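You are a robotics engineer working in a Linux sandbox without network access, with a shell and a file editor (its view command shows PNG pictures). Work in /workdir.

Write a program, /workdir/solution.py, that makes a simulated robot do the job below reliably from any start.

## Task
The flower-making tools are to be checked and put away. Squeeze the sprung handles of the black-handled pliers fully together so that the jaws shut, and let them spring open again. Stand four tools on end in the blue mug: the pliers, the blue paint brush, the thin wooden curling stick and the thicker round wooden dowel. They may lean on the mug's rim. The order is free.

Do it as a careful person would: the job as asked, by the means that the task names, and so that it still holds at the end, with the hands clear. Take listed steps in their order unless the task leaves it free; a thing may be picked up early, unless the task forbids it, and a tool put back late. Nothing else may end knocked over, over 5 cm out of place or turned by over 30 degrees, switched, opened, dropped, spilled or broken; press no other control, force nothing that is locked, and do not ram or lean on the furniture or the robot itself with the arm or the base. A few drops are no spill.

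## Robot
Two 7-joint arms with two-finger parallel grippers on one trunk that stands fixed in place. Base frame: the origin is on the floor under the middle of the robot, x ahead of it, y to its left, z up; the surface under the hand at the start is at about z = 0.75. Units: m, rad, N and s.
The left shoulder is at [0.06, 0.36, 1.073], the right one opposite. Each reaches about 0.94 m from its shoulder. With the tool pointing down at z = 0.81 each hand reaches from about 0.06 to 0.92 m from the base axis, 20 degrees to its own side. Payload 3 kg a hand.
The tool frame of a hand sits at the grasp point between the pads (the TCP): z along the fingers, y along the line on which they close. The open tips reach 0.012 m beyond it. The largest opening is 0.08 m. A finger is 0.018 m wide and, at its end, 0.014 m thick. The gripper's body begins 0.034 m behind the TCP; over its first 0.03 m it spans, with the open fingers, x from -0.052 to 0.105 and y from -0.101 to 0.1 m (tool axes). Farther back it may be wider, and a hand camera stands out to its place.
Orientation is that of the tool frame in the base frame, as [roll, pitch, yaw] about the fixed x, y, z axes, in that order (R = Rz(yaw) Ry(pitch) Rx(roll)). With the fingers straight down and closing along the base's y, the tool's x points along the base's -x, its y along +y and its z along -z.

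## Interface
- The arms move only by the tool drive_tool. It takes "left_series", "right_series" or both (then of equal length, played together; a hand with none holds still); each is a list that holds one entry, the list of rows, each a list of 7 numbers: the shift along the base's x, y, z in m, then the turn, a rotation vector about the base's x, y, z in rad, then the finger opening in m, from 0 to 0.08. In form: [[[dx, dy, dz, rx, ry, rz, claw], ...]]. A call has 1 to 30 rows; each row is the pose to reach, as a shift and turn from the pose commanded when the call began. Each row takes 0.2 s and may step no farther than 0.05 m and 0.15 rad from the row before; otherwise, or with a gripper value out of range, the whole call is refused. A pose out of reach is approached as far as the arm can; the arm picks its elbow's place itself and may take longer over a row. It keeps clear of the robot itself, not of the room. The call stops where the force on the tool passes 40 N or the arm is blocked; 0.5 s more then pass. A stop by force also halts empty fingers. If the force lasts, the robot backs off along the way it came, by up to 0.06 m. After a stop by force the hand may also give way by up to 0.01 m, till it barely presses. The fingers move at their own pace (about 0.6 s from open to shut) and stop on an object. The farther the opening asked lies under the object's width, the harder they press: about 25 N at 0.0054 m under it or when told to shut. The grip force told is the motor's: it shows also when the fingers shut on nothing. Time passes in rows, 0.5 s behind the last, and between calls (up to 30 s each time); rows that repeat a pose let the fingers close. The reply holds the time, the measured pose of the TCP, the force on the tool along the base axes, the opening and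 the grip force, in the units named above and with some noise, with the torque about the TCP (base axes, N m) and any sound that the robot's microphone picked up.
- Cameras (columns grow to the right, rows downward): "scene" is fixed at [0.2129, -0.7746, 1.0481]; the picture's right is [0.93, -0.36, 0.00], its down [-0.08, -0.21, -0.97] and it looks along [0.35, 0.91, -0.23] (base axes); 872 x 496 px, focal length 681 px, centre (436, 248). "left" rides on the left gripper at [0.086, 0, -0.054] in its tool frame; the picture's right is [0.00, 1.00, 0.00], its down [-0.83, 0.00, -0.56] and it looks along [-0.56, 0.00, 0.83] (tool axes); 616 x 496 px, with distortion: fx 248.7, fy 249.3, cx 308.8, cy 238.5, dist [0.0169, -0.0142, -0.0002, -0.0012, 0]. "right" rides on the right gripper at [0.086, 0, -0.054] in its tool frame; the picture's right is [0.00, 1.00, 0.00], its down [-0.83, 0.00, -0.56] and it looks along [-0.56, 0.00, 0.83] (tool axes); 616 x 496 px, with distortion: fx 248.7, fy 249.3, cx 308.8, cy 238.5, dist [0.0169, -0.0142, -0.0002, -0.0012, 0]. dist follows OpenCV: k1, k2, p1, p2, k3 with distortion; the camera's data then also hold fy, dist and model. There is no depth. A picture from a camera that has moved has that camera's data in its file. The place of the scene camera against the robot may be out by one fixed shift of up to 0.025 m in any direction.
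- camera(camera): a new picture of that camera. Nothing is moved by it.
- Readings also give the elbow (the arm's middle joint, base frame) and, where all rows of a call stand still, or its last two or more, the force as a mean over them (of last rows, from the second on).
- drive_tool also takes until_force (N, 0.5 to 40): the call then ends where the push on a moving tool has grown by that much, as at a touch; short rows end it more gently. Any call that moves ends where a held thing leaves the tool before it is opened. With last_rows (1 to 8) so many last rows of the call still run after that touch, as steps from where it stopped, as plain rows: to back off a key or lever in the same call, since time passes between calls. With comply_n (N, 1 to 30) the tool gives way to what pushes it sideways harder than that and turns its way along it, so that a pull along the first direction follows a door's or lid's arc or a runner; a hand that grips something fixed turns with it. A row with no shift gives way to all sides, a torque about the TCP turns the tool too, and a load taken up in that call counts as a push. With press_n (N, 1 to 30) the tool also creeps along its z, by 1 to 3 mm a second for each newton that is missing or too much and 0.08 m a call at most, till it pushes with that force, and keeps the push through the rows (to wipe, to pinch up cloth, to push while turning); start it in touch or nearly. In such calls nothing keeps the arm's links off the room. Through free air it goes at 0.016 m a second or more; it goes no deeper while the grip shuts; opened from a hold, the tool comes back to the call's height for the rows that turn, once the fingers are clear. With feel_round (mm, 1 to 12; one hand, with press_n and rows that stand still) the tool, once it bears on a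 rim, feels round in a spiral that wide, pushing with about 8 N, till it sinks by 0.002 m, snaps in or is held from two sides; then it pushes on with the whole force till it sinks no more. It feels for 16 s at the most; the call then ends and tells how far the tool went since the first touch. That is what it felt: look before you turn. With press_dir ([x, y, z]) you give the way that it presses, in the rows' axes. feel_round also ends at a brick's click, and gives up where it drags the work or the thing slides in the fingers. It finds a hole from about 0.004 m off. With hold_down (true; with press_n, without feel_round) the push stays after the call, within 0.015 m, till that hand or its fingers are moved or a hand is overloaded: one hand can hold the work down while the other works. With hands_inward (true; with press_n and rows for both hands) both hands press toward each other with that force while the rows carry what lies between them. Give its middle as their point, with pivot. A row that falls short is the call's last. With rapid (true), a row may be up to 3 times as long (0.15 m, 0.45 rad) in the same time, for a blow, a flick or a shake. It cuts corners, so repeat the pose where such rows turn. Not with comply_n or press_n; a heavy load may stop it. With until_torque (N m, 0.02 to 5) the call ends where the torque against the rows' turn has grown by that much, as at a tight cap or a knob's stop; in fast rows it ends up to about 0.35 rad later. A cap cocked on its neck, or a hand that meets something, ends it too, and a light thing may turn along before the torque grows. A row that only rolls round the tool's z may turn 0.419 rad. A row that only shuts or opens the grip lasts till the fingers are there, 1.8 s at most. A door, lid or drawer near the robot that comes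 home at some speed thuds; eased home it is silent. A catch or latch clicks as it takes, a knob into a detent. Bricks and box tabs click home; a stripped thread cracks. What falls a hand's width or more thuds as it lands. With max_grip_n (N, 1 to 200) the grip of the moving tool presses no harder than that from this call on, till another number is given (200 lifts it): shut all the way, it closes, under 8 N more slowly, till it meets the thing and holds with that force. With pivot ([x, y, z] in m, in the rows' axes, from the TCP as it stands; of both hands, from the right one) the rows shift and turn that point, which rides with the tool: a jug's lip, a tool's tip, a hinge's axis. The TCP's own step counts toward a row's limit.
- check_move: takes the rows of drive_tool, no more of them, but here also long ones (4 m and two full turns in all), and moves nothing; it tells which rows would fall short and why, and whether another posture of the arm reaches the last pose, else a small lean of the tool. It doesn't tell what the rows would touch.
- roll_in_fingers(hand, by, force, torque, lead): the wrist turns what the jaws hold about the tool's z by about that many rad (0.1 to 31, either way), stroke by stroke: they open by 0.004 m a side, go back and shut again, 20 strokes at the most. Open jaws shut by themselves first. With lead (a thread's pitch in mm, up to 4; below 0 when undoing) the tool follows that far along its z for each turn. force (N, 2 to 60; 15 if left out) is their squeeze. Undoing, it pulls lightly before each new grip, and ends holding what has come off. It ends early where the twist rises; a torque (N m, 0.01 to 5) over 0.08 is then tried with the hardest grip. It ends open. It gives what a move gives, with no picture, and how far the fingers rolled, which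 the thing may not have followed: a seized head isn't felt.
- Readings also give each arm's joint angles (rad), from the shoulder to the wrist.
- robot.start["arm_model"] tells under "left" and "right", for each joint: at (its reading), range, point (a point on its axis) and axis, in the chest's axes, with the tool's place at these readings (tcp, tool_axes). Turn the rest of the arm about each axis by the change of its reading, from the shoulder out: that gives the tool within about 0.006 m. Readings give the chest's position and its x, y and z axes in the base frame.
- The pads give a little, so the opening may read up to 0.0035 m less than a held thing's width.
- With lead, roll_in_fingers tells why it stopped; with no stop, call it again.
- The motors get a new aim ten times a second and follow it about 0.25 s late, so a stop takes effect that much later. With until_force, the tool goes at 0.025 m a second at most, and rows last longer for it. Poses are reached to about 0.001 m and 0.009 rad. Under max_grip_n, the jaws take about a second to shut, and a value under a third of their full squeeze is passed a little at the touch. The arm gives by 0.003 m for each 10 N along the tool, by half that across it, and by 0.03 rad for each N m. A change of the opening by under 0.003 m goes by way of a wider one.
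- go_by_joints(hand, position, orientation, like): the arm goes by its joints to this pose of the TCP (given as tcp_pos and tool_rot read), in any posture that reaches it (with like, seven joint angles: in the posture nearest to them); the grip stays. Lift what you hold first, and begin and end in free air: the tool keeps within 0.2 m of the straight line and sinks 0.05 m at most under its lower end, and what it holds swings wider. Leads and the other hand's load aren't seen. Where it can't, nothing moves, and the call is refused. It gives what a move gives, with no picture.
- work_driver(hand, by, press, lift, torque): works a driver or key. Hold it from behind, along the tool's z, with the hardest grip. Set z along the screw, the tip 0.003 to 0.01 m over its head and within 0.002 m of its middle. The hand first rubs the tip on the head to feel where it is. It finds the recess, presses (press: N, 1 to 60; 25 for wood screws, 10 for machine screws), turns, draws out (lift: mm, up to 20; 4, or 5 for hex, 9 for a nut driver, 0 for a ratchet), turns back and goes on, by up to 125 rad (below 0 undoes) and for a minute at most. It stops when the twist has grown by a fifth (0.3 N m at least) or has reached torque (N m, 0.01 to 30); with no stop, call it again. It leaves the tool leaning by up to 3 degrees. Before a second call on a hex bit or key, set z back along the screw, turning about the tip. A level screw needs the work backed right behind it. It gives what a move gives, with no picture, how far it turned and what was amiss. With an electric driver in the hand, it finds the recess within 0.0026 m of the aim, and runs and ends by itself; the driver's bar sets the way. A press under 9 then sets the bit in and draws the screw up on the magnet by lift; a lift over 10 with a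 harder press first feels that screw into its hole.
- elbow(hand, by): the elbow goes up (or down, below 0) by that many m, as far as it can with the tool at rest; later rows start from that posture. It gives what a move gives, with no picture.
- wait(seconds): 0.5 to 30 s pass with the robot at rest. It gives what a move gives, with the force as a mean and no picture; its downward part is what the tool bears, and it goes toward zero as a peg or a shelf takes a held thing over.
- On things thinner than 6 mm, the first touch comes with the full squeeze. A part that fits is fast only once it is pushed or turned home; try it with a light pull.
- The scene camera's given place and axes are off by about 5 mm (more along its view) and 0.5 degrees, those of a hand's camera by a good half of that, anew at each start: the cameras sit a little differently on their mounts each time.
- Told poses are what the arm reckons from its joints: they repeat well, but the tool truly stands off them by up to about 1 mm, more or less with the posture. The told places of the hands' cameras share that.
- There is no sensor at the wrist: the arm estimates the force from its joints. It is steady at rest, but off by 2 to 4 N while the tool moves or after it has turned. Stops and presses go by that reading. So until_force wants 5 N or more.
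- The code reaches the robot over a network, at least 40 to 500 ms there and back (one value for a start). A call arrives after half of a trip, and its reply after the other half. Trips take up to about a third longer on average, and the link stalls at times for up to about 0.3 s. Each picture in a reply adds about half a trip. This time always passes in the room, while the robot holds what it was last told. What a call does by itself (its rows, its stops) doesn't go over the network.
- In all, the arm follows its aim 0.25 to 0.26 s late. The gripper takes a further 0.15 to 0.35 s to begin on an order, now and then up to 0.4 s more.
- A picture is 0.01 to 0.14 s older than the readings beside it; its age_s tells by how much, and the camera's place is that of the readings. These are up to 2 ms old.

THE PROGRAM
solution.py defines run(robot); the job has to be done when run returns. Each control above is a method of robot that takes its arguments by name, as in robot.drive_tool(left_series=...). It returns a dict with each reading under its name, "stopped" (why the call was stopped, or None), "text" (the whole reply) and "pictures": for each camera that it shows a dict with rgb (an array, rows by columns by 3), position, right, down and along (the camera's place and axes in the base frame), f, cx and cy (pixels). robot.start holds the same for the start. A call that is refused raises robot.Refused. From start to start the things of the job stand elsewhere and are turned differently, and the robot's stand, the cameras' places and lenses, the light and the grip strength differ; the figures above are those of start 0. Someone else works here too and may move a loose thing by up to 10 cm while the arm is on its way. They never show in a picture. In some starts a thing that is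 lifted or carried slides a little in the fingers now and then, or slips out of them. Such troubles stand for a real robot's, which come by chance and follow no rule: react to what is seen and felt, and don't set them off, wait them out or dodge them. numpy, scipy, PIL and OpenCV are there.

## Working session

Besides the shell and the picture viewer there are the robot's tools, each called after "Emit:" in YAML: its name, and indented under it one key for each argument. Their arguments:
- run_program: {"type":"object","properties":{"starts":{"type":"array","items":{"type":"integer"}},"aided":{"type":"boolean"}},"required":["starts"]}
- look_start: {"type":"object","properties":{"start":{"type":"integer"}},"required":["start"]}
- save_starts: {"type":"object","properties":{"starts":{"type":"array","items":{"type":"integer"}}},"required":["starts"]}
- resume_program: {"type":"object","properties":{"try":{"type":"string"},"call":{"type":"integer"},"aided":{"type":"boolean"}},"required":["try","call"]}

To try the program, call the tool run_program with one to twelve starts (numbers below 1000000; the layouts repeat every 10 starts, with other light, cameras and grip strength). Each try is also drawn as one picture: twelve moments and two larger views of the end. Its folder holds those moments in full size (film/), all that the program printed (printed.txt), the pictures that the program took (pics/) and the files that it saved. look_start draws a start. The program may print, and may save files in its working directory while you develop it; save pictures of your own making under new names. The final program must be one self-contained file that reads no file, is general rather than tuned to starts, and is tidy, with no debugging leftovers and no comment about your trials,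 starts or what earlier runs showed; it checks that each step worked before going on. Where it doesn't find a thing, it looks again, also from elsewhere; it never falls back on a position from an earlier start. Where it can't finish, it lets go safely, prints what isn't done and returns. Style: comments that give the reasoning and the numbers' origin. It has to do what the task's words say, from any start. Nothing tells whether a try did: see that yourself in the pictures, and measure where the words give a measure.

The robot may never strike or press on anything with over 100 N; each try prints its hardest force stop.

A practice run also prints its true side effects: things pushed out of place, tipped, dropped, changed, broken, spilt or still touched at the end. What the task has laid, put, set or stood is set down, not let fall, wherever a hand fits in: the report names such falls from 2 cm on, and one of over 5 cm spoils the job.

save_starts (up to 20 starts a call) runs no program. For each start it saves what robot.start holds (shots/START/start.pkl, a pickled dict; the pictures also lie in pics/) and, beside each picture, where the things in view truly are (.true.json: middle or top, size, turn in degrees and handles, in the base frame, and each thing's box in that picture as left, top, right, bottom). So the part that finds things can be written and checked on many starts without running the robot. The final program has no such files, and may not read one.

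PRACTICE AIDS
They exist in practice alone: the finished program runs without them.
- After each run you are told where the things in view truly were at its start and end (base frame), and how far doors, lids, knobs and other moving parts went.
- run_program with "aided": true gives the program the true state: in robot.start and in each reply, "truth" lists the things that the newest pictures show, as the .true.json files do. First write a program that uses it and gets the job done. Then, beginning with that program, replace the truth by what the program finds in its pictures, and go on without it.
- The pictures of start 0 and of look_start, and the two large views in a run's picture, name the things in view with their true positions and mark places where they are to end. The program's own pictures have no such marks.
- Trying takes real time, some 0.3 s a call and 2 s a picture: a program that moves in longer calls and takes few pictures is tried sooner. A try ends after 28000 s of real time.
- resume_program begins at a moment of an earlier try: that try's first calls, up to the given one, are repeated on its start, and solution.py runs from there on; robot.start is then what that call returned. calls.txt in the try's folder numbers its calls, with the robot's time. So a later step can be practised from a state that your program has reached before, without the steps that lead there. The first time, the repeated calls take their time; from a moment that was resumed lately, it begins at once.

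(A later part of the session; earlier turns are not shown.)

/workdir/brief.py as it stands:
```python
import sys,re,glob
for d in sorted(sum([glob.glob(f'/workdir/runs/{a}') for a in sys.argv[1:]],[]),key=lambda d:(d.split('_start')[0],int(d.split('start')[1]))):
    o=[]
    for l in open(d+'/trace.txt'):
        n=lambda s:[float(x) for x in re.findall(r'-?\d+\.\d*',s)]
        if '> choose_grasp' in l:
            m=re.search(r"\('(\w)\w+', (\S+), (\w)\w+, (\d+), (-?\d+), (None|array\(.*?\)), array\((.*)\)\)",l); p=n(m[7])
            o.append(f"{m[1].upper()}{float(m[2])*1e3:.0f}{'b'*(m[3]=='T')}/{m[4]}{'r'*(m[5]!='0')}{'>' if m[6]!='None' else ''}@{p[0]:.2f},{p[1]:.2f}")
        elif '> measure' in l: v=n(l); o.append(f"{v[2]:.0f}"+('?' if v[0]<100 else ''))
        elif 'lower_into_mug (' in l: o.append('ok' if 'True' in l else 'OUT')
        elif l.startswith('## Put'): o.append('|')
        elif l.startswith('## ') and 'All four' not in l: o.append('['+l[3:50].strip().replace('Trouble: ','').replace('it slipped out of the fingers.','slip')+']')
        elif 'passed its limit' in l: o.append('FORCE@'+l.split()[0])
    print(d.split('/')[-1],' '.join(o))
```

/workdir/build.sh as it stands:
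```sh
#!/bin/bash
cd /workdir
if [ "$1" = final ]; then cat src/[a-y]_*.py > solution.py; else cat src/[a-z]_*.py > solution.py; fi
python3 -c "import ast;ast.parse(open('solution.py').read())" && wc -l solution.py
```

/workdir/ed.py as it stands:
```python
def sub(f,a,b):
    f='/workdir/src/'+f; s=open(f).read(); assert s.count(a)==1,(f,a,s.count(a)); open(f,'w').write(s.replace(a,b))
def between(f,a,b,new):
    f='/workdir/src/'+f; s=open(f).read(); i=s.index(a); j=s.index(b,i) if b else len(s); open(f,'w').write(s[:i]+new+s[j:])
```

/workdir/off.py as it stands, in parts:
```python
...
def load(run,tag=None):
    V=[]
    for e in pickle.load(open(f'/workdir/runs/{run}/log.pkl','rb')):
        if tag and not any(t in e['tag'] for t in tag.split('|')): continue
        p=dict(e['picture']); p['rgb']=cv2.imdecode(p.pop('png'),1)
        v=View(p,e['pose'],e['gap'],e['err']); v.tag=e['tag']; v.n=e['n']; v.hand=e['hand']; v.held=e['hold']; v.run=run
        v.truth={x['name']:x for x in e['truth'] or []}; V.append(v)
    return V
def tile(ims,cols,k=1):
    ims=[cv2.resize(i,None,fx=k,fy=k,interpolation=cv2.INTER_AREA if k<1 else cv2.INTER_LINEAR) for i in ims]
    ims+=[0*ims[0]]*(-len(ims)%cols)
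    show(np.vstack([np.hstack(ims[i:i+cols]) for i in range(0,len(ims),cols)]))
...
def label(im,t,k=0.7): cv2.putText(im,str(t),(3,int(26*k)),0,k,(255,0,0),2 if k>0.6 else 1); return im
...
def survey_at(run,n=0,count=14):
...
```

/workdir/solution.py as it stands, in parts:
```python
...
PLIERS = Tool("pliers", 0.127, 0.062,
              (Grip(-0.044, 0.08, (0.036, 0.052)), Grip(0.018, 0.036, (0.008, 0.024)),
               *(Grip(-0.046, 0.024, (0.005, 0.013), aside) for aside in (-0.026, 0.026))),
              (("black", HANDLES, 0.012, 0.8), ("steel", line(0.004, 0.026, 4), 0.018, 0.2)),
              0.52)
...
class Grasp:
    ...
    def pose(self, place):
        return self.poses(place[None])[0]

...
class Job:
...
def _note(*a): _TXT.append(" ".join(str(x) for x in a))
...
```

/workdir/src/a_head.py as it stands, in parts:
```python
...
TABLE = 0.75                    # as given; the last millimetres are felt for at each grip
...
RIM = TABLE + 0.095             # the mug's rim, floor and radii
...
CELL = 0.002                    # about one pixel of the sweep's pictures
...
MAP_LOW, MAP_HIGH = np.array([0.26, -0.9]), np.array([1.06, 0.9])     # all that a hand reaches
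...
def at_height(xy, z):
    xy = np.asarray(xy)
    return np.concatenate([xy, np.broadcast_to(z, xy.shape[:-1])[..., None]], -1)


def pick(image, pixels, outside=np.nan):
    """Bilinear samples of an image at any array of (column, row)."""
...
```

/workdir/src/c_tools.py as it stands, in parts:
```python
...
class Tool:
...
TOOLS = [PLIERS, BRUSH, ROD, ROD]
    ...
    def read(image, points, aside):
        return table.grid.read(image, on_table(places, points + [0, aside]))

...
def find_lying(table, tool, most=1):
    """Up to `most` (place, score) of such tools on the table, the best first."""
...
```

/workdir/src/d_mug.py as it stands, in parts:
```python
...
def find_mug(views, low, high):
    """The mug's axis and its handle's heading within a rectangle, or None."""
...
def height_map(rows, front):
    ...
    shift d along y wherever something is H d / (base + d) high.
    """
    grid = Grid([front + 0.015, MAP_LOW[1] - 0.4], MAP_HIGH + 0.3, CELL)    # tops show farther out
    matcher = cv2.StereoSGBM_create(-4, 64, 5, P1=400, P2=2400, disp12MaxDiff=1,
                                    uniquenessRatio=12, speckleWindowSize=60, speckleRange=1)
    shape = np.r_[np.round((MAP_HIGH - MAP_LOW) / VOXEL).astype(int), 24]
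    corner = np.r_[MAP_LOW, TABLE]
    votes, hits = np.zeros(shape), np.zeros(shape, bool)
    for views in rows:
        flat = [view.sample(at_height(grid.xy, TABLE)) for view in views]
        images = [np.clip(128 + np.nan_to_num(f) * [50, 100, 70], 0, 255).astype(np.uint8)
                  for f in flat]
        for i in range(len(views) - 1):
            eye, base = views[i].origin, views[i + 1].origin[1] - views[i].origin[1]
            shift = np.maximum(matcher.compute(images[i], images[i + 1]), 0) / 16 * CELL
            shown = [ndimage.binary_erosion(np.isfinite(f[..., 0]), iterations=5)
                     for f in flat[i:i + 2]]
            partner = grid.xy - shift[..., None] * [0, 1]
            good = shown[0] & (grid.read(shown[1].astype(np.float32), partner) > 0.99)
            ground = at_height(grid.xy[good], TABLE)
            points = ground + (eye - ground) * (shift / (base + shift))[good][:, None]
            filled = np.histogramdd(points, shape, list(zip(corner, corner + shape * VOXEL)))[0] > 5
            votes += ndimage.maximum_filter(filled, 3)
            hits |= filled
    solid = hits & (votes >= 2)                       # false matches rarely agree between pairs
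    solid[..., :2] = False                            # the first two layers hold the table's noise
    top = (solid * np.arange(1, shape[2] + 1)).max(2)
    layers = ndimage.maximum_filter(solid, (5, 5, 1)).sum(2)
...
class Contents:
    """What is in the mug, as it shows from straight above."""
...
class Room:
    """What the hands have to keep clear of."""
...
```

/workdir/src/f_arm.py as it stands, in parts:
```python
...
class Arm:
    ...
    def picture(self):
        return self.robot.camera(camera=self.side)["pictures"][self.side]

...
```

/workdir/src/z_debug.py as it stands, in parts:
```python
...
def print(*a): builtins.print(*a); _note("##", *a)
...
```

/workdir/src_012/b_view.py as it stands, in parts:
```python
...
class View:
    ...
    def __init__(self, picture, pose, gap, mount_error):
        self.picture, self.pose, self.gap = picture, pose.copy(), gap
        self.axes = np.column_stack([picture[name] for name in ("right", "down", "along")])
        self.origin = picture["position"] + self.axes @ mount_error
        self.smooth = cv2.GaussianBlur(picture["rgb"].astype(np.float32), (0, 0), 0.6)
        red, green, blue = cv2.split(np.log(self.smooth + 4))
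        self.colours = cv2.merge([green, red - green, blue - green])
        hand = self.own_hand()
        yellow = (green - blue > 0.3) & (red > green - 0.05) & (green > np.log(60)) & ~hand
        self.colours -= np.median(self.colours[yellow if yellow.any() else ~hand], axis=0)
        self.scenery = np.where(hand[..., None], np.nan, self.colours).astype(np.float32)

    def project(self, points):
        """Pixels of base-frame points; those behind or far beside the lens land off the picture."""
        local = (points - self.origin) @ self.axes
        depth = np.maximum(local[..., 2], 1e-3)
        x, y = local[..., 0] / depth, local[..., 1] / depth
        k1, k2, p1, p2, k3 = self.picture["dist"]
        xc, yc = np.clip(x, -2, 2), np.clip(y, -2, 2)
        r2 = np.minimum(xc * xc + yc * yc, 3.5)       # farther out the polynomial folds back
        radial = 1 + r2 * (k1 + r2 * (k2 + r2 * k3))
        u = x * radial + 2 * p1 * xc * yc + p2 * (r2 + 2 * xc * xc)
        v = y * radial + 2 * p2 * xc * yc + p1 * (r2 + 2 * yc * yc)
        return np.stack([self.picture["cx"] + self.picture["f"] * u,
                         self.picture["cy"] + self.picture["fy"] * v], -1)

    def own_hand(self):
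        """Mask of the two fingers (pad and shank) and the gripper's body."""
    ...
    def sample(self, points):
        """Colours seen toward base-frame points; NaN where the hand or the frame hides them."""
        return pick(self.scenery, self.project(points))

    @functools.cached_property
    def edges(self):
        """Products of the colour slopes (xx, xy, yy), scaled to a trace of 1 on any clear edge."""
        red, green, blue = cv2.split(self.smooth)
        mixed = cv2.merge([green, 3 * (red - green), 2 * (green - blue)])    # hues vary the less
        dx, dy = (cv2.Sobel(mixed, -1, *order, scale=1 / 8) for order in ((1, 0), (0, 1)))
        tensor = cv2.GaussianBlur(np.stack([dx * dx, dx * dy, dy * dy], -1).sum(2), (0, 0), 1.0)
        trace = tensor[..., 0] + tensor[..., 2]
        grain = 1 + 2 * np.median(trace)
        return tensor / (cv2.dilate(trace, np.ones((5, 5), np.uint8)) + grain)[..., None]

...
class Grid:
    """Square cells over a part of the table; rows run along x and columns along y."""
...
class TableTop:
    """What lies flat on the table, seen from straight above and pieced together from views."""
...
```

```bash
cd /workdir && ls runs/018_start5 runs/018_start2 runs/018_start7 2>&1 | head -30; tail -5 runs/018_start5/printed.txt; tail -5 runs/018_start5/calls.txt | cut -c1-200; free -m; nproc; cat /sys/fs/cgroup/memory.events /sys/fs/cgroup/memory.max /sys/fs/cgroup/memory.peak 2>&1; dmesg 2>&1 | tail -5; df -h /workdir /tmp; du -sh runs; python3 brief.py '018_start[13689]' | cut -c1-900; sed -n 60,80p off.py
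```

```text
runs/018_start2:
pics
printed.txt
solution.py

runs/018_start5:
calls.txt
film
film.png
pics
printed.txt
solution.py

runs/018_start7:
pics
printed.txt
solution.py
Putting away the pliers.
Trouble: it slipped out of the fingers.
150 187.5 s drive_tool
151 187.5 s camera
152 189.5 s drive_tool
153 189.6 s camera
154 202.6 s go_by_joints
               total        used        free      shared  buff/cache   available
Mem:            3984         363        3302          13         549        3621
Swap:              0           0           0
2
cat: /sys/fs/cgroup/memory.events: No such file or directory
cat: /sys/fs/cgroup/memory.max: No such file or directory
cat: /sys/fs/cgroup/memory.peak: No such file or directory
bash: line 124: dmesg: command not found
Filesystem      Size  Used Avail Use% Mounted on
/dev/vda        252G  6.2G   75G   8% /
/dev/vda        252G  6.2G   75G   8% /
4.7G	runs
018_start1 | L18/0>@0.63,-0.11 R-44/30@0.63,-0.00 [INJ 71 [ 0.55 -0.17  0.95]] [slip] | R-44/40@0.54,-0.18 40 [slip] | L-44/30@0.63,0.06 29 29 26 ok | L-38/20@0.58,0.21 20 16 18 ok | L-47/40@0.44,0.35 40 [INJ 222 [ 0.52 -0.09  1.02]] [slip] | R-47/40@0.54,-0.21 [INJ 271 [ 0.55 -0.26  0.95]] [slip] | R0/0>@0.60,-0.52 R-47/40@0.59,-0.40 44 44 45 ok | R-47/40@0.54,-0.21 42 41 41 ok [it doesn't show in the mug.] [Not done: standing the wooden stick or dowel in]
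018_start3 | L-44/30@0.40,-0.08 30 [INJ 55 [ 0.52 -0.34  0.96]] [slip] | R-44/20@0.57,-0.44 20 20 20 ok | R-38/30@0.42,0.13 [INJ 128 [ 0.55 -0.44  0.96]] [slip] | R0b/10>@0.55,-0.45 R-38/40@0.54,-0.20 41 41 41 ok | R-47/40@0.47,0.30 [INJ 224 [0.43 0.24 0.98]] [slip] | R-47/40@0.48,0.21 [INJ 274 [ 0.5  -0.14  0.98]] [slip] | R-47/30@0.51,-0.18 29 30 39 OUT 31 32 39 ok | R-47/40@0.49,-0.42 42 42 42 ok
018_start6 | L-44/20@0.59,0.21 20 21 20 [INJ 60 [0.62 0.07 0.9 ]] [slip] | R0/0>@0.48,-0.02 R-38/40@0.50,-0.16 39 41 40 ok | R-47/40@0.64,-0.36 [INJ 215 [ 0.6  -0.19  0.92]] [slip] | R-47/30@0.60,-0.22 [INJ 264 [ 0.54 -0.03  0.96]] [slip] | L-62/40@0.53,0.04 40 39 39 ok | L-47/40@0.41,0.27 42 41 41 ok
018_start8 | R-44/30@0.55,-0.18 31 29 30 ok | R-38b/10>@0.64,0.13 L-38/40@0.55,0.04 41 [INJ 103 [ 0.68 -0.06  1.02]] [slip] | L-47/30@0.54,0.24 31 34 31 [INJ 220 [ 0.7  -0.03  0.92]] OUT 27 31 32 OUT 31 34 33 ok | R-47/30@0.70,-0.31 [INJ 262 [ 0.63 -0.22  0.98]] [slip] | R-47/40@0.64,-0.23 43 44 44 ok
018_start9 | L-44/30@0.51,-0.14 [INJ 52 [0.58 0.05 0.93]] [slip] | R18b/30>@0.53,0.04 R-44/30@0.55,-0.16 29 29 30 ok | L-38/40@0.48,0.17 41 41 44 ok | R0b/10>@0.86,-0.40 [INJ 173 [ 0.63 -0.24  0.86]] [slip] | R-47/20@0.62,-0.24 19 [INJ 225 [0.59 0.01 1.03]] [slip] | L-47/20@0.62,0.12 19 20 20 OUT 20 20 OUT 19 20 OUT 20 21 21 ok | L-47/30@0.65,0.49 30 31 34 ok
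    V=load(run,'sweep'); rows=[sorted(V[i:i+7],key=lambda v:v.origin[1]) for i in range(0,len(V)-6,7)]
    for i,r in enumerate(rows):
        e=find_mount_error([v.picture for v in r]); new=[View(v.picture,v.pose,v.gap,e) for v in r]
        for a,b in zip(new,r): a.truth=b.truth; a.n=b.n
        rows[i]=new
    return [rows[i:i+2] for i in range(0,len(rows)-1,2)]
def truth_of(V):
    T={}
    for v in V: T.update(v.truth)
    return T
def true_mug(T): t=T['spare mug']; return np.r_[t.get('top',t.get('centre'))[:2],t['yaw']*DEG]
def survey_at(run,n=0,count=14):
    E=[e for e in pickle.load(open(f'/workdir/runs/{run}/log.pkl','rb')) if 'sweep' in e['tag'] and e['n']>=n][:count]; rows=[]
    for i in range(0,len(E),7):
        P=[dict(e['picture'],rgb=cv2.imdecode(e['picture']['png'],1)) for e in E[i:i+7]]; err=find_mount_error(P)
        r=[View(p,e['pose'],e['gap'],err) for p,e in zip(P,E[i:i+7])]
        for v,e in zip(r,E[i:i+7]): v.n=e['n']; v.truth={x['name']:x for x in e['truth'] or []}
        rows.append(sorted(r,key=lambda v:v.origin[1]))
    return rows
```

```bash
cd /workdir && cat runs/018_start2/printed.txt runs/018_start7/printed.txt; ls runs/018_start2/pics | wc -l;  ls runs/018_start7/pics | wc -l; grep -n "doesn't show" -A1 runs/018_start1/trace.txt | cut -c1-100; cat > /tmp/a.py <<'EOF'
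exec(open('/workdir/off.py').read())
import resource,tracemalloc
def st(t):
    print(t,'rss',resource.getrusage(0).ru_maxrss//1024,'cur/peak',[x>>20 for x in tracemalloc.get_traced_memory()],round(time.process_time(),1)); tracemalloc.reset_peak()
tracemalloc.start(); st('0')
rows=survey_at('018_start1',380,42); V=sum(rows,[]); st(f'views {len(V)}')
table=TableTop(V,Grid(MAP_LOW,MAP_HIGH,CELL)); st('table')
for t in TOOLS[:3]: print(find_lying(table,t,TOOLS.count(t))); st(t.name)
mug=find_mug(V,MAP_LOW,MAP_HIGH); print(mug); st('mug')
room=Room(rows,table,mug,Contents(),[]); st('room')
print(room.distances.sum())
EOF
python3 /tmp/a.py
```

```text
Putting away the pliers.
Putting away the paint brush.
Trouble: it slipped out of the fingers.
Putting away the paint brush.
Putting away the wooden stick or dowel.
Trouble: it slipped out of the fingers.
Putting away the wooden stick or dowel.
Trouble: it slipped out of the fingers.
Putting away the wooden stick or dowel.
Putting away the wooden stick or dowel.
Trouble: the fingers closed to 0.000 m.
Putting away the pliers.
Trouble: it slipped out of the fingers.
Putting away the paint brush.
Trouble: it slipped out of the fingers.
Putting away the paint brush.
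Putting away the wooden stick or dowel.
Trouble: it slipped out of the fingers.
212
270
487:## Trouble: it doesn't show in the mug.
488-381 go<go_to_rest<let_go right t=750.8 [0.4756, -0.0578, 1.0806] [62. 12.  0.] F [1.8, 0.6, -1.0
0 rss 84 cur/peak [0, 0] 0.8
views 42 rss 615 cur/peak [493, 501] 3.1
table rss 680 cur/peak [506, 564] 6.2
[]
pliers rss 680 cur/peak [506, 508] 7.1
[]
paint brush rss 680 cur/peak [506, 507] 7.1
[]
wooden stick or dowel rss 680 cur/peak [506, 513] 10.7
[ 0.443 -0.125  5.585]
mug rss 699 cur/peak [523, 587] 15.3
room rss 891 cur/peak [529, 744] 27.0
111968.97383943113
```

```bash
cd /workdir && grep -n "\.colours\|\.smooth\|\.front\|\.scenery\|\.picture\b" src/[a-y]*.py | cut -c1-120; cat > /tmp/e.py <<'EOF'
import sys; sys.path.insert(0,'/workdir')
from ed import *
between('b_view.py','        self.smooth = cv2','    def project','''        red, green, blue = cv2.split(np.log(self.smoothed() + 4))
        self.colours = cv2.merge([green, red - green, blue - green])
        hand = self.own_hand()
        yellow = (green - blue > 0.3) & (red > green - 0.05) & (green > np.log(60)) & ~hand
        self.colours -= np.median(self.colours[yellow if yellow.any() else ~hand], axis=0)
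        self.colours[hand] = np.nan

    def smoothed(self):
        return cv2.GaussianBlur(self.picture["rgb"].astype(np.float32), (0, 0), 0.6)

''')
sub('b_view.py','''        return pick(self.scenery, self.project(points))
''','''        parts = np.array_split(points.reshape(-1, 3), points.size // 60000 + 1)    # spares memory
        return np.vstack([pick(self.colours, self.project(p)) for p in parts]).reshape(points.shape)
''')
sub('b_view.py','cv2.split(self.smooth)','cv2.split(self.smoothed())')
between('d_mug.py','    for views in rows:\n','            ground = ','''
    def flattened(view):
        colours = view.sample(at_height(grid.xy, TABLE))
        return (np.clip(128 + np.nan_to_num(colours) * [50, 100, 70], 0, 255).astype(np.uint8),
                ndimage.binary_erosion(np.isfinite(colours[..., 0]), iterations=5))

    for views in rows:
        images, shown = zip(*map(flattened, views))
        for i in range(len(views) - 1):
            eye, base = views[i].origin, views[i + 1].origin[1] - views[i].origin[1]
            shift = np.maximum(matcher.compute(images[i], images[i + 1]), 0) / 16 * CELL
            partner = grid.xy - shift[..., None] * [0, 1]
            good = shown[i] & (grid.read(shown[i + 1].astype(np.float32), partner) > 0.99)
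''')
EOF
python3 /tmp/e.py; python3 /tmp/a.py
```

```text
src/b_view.py:11:        self.picture, self.pose, self.gap = picture, pose.copy(), gap
src/b_view.py:14:        self.smooth = cv2.GaussianBlur(picture["rgb"].astype(np.float32), (0, 0), 0.6)
src/b_view.py:15:        red, green, blue = cv2.split(np.log(self.smooth + 4))
src/b_view.py:16:        self.colours = cv2.merge([green, red - green, blue - green])
src/b_view.py:19:        self.colours -= np.median(self.colours[yellow if yellow.any() else ~hand], axis=0)
src/b_view.py:20:        self.scenery = np.where(hand[..., None], np.nan, self.colours).astype(np.float32)
src/b_view.py:27:        k1, k2, p1, p2, k3 = self.picture["dist"]
src/b_view.py:33:        return np.stack([self.picture["cx"] + self.picture["f"] * u,
src/b_view.py:34:                         self.picture["cy"] + self.picture["fy"] * v], -1)
src/b_view.py:43:        mask = np.zeros(self.picture["rgb"].shape[:2], np.uint8)
src/b_view.py:51:        return pick(self.scenery, self.project(points))
src/b_view.py:56:        red, green, blue = cv2.split(self.smooth)
src/d_mug.py:175:        self.front = table.grid.xy[np.argmax(table.bare.mean(1) > 0.5), 0, 0]
src/d_mug.py:177:        heights = height_map(rows, self.front)
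src/d_mug.py:192:        loss += table.grid.xy[..., 0] < self.front
src/f_arm.py:89:        return View(self.picture(), self.pose, self.gap, self.mount_error)
src/g_plan.py:84:    places = lattice(room.front + np.arange(0.1, 0.27, 0.04), np.arange(-0.4, 0.41, 0.04),
src/h_job.py:33:            shots.append((arm.picture(), arm.pose, arm.gap))
0 rss 85 cur/peak [0, 0] 0.5
views 42 rss 321 cur/peak [200, 207] 3.2
table rss 358 cur/peak [212, 243] 6.6
[]
pliers rss 358 cur/peak [212, 214] 7.3
[]
paint brush rss 358 cur/peak [212, 213] 7.3
[]
wooden stick or dowel rss 358 cur/peak [212, 219] 10.0
[ 0.443 -0.125  5.585]
mug rss 395 cur/peak [229, 275] 14.0
room rss 458 cur/peak [235, 327] 23.6
111968.97383943113
```

```bash
cd /workdir && grep "> see" runs/018_start1/trace.txt; cat > /tmp/b.py <<'EOF'
exec(open('/workdir/off.py').read())
V=[v for v in load('018_start1','new_in_mug')]
ims=[]
for v in V:
    g=Grid([-0.07]*2,[0.07]*2,0.0005); 
    im=pick(v.picture['rgb'],v.project(at_height(g.xy+v.origin[:2],RIM)),0).copy(); ims.append(label(im,v.n))
tile(ims[-4:],4)
EOF
python3 /tmp/b.py
```

```text
   > see (['pliers'], [[56, 140], [0, 0], [0, 21]])
   > see (['paint brush'], [[45, 90], [13, 40], [0, 32]])
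   > see ([], [[57, 102], [17, 29], [0, 0]])
   > see ([], [[65, 112], [7, 28], [0, 0]])
   > see (['pliers', 'paint brush', 'wooden stick or dowel'], [[78, 188], [12, 57], [44, 205]])
   > see ([], [[79, 189], [12, 72], [48, 212]])
   > see ([], [[80, 189], [10, 65], [51, 242]])
```

View /tmp/m.png

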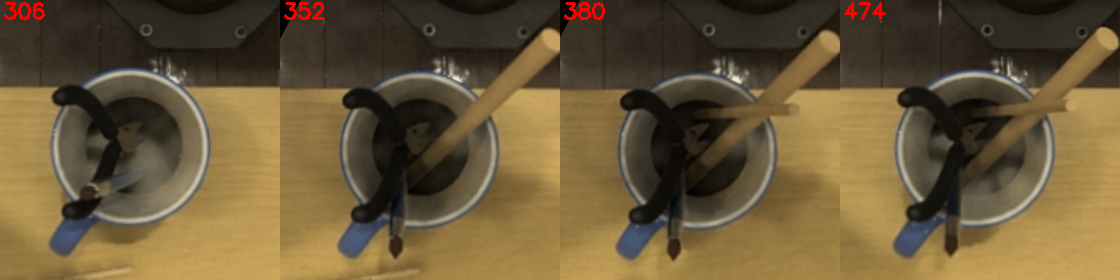

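```bash
cd /workdir && cat > inj_pl.py <<'EOF'

_S = dict(rng=None, hold=None, left=0, count=0)
def _inject(arm, k, n):
    if _S["rng"] is None: _S["rng"] = np.random.default_rng(int(abs(np.sum(arm.posture) + arm.pose.sum()) * 1e6) + SEED)
    if not arm.hold or arm.opening: return
    if arm.hold is not _S["hold"]:
        _S["hold"] = arm.hold
        _S["left"] = int(_S["rng"].uniform(8, 42)) if _S["count"] < 3 and arm.gap > 0.03 else 1e9
    rows = k[arm.side + "_series"][0]
    for i, r in enumerate(rows):
        _S["left"] -= 1
        if _S["left"] < 0:
            _S["left"] = 1e9; _S["count"] += 1
            i = min(i, 22)
            while len(rows) < i + 8: rows.append(list(rows[-1]))
            del rows[i + 8:]
            for q in rows[i:i + 3]: q[6] = 0.08
            for q in rows[i + 4:]: q[:6] = rows[i + 3][:6]
            _note("## INJ", n, np.round(arm.pose[:3] + r[:3], 2)); break
_put = Job.put_away
def _p(job, tool, place):
    if tool is not PLIERS: raise SystemError("stop")
    _put(job, tool, place)
Job.put_away = _p
traceback.format_exc = (lambda f: lambda: "" if "SystemError" in f() else f())(traceback.format_exc)
SEED = 0
EOF
rm -rf runs/00[5-9]*/pics runs/01[0-5]*/pics; ./build.sh && cat inj_pl.py >> solution.py
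```

```text
1344 solution.py
```

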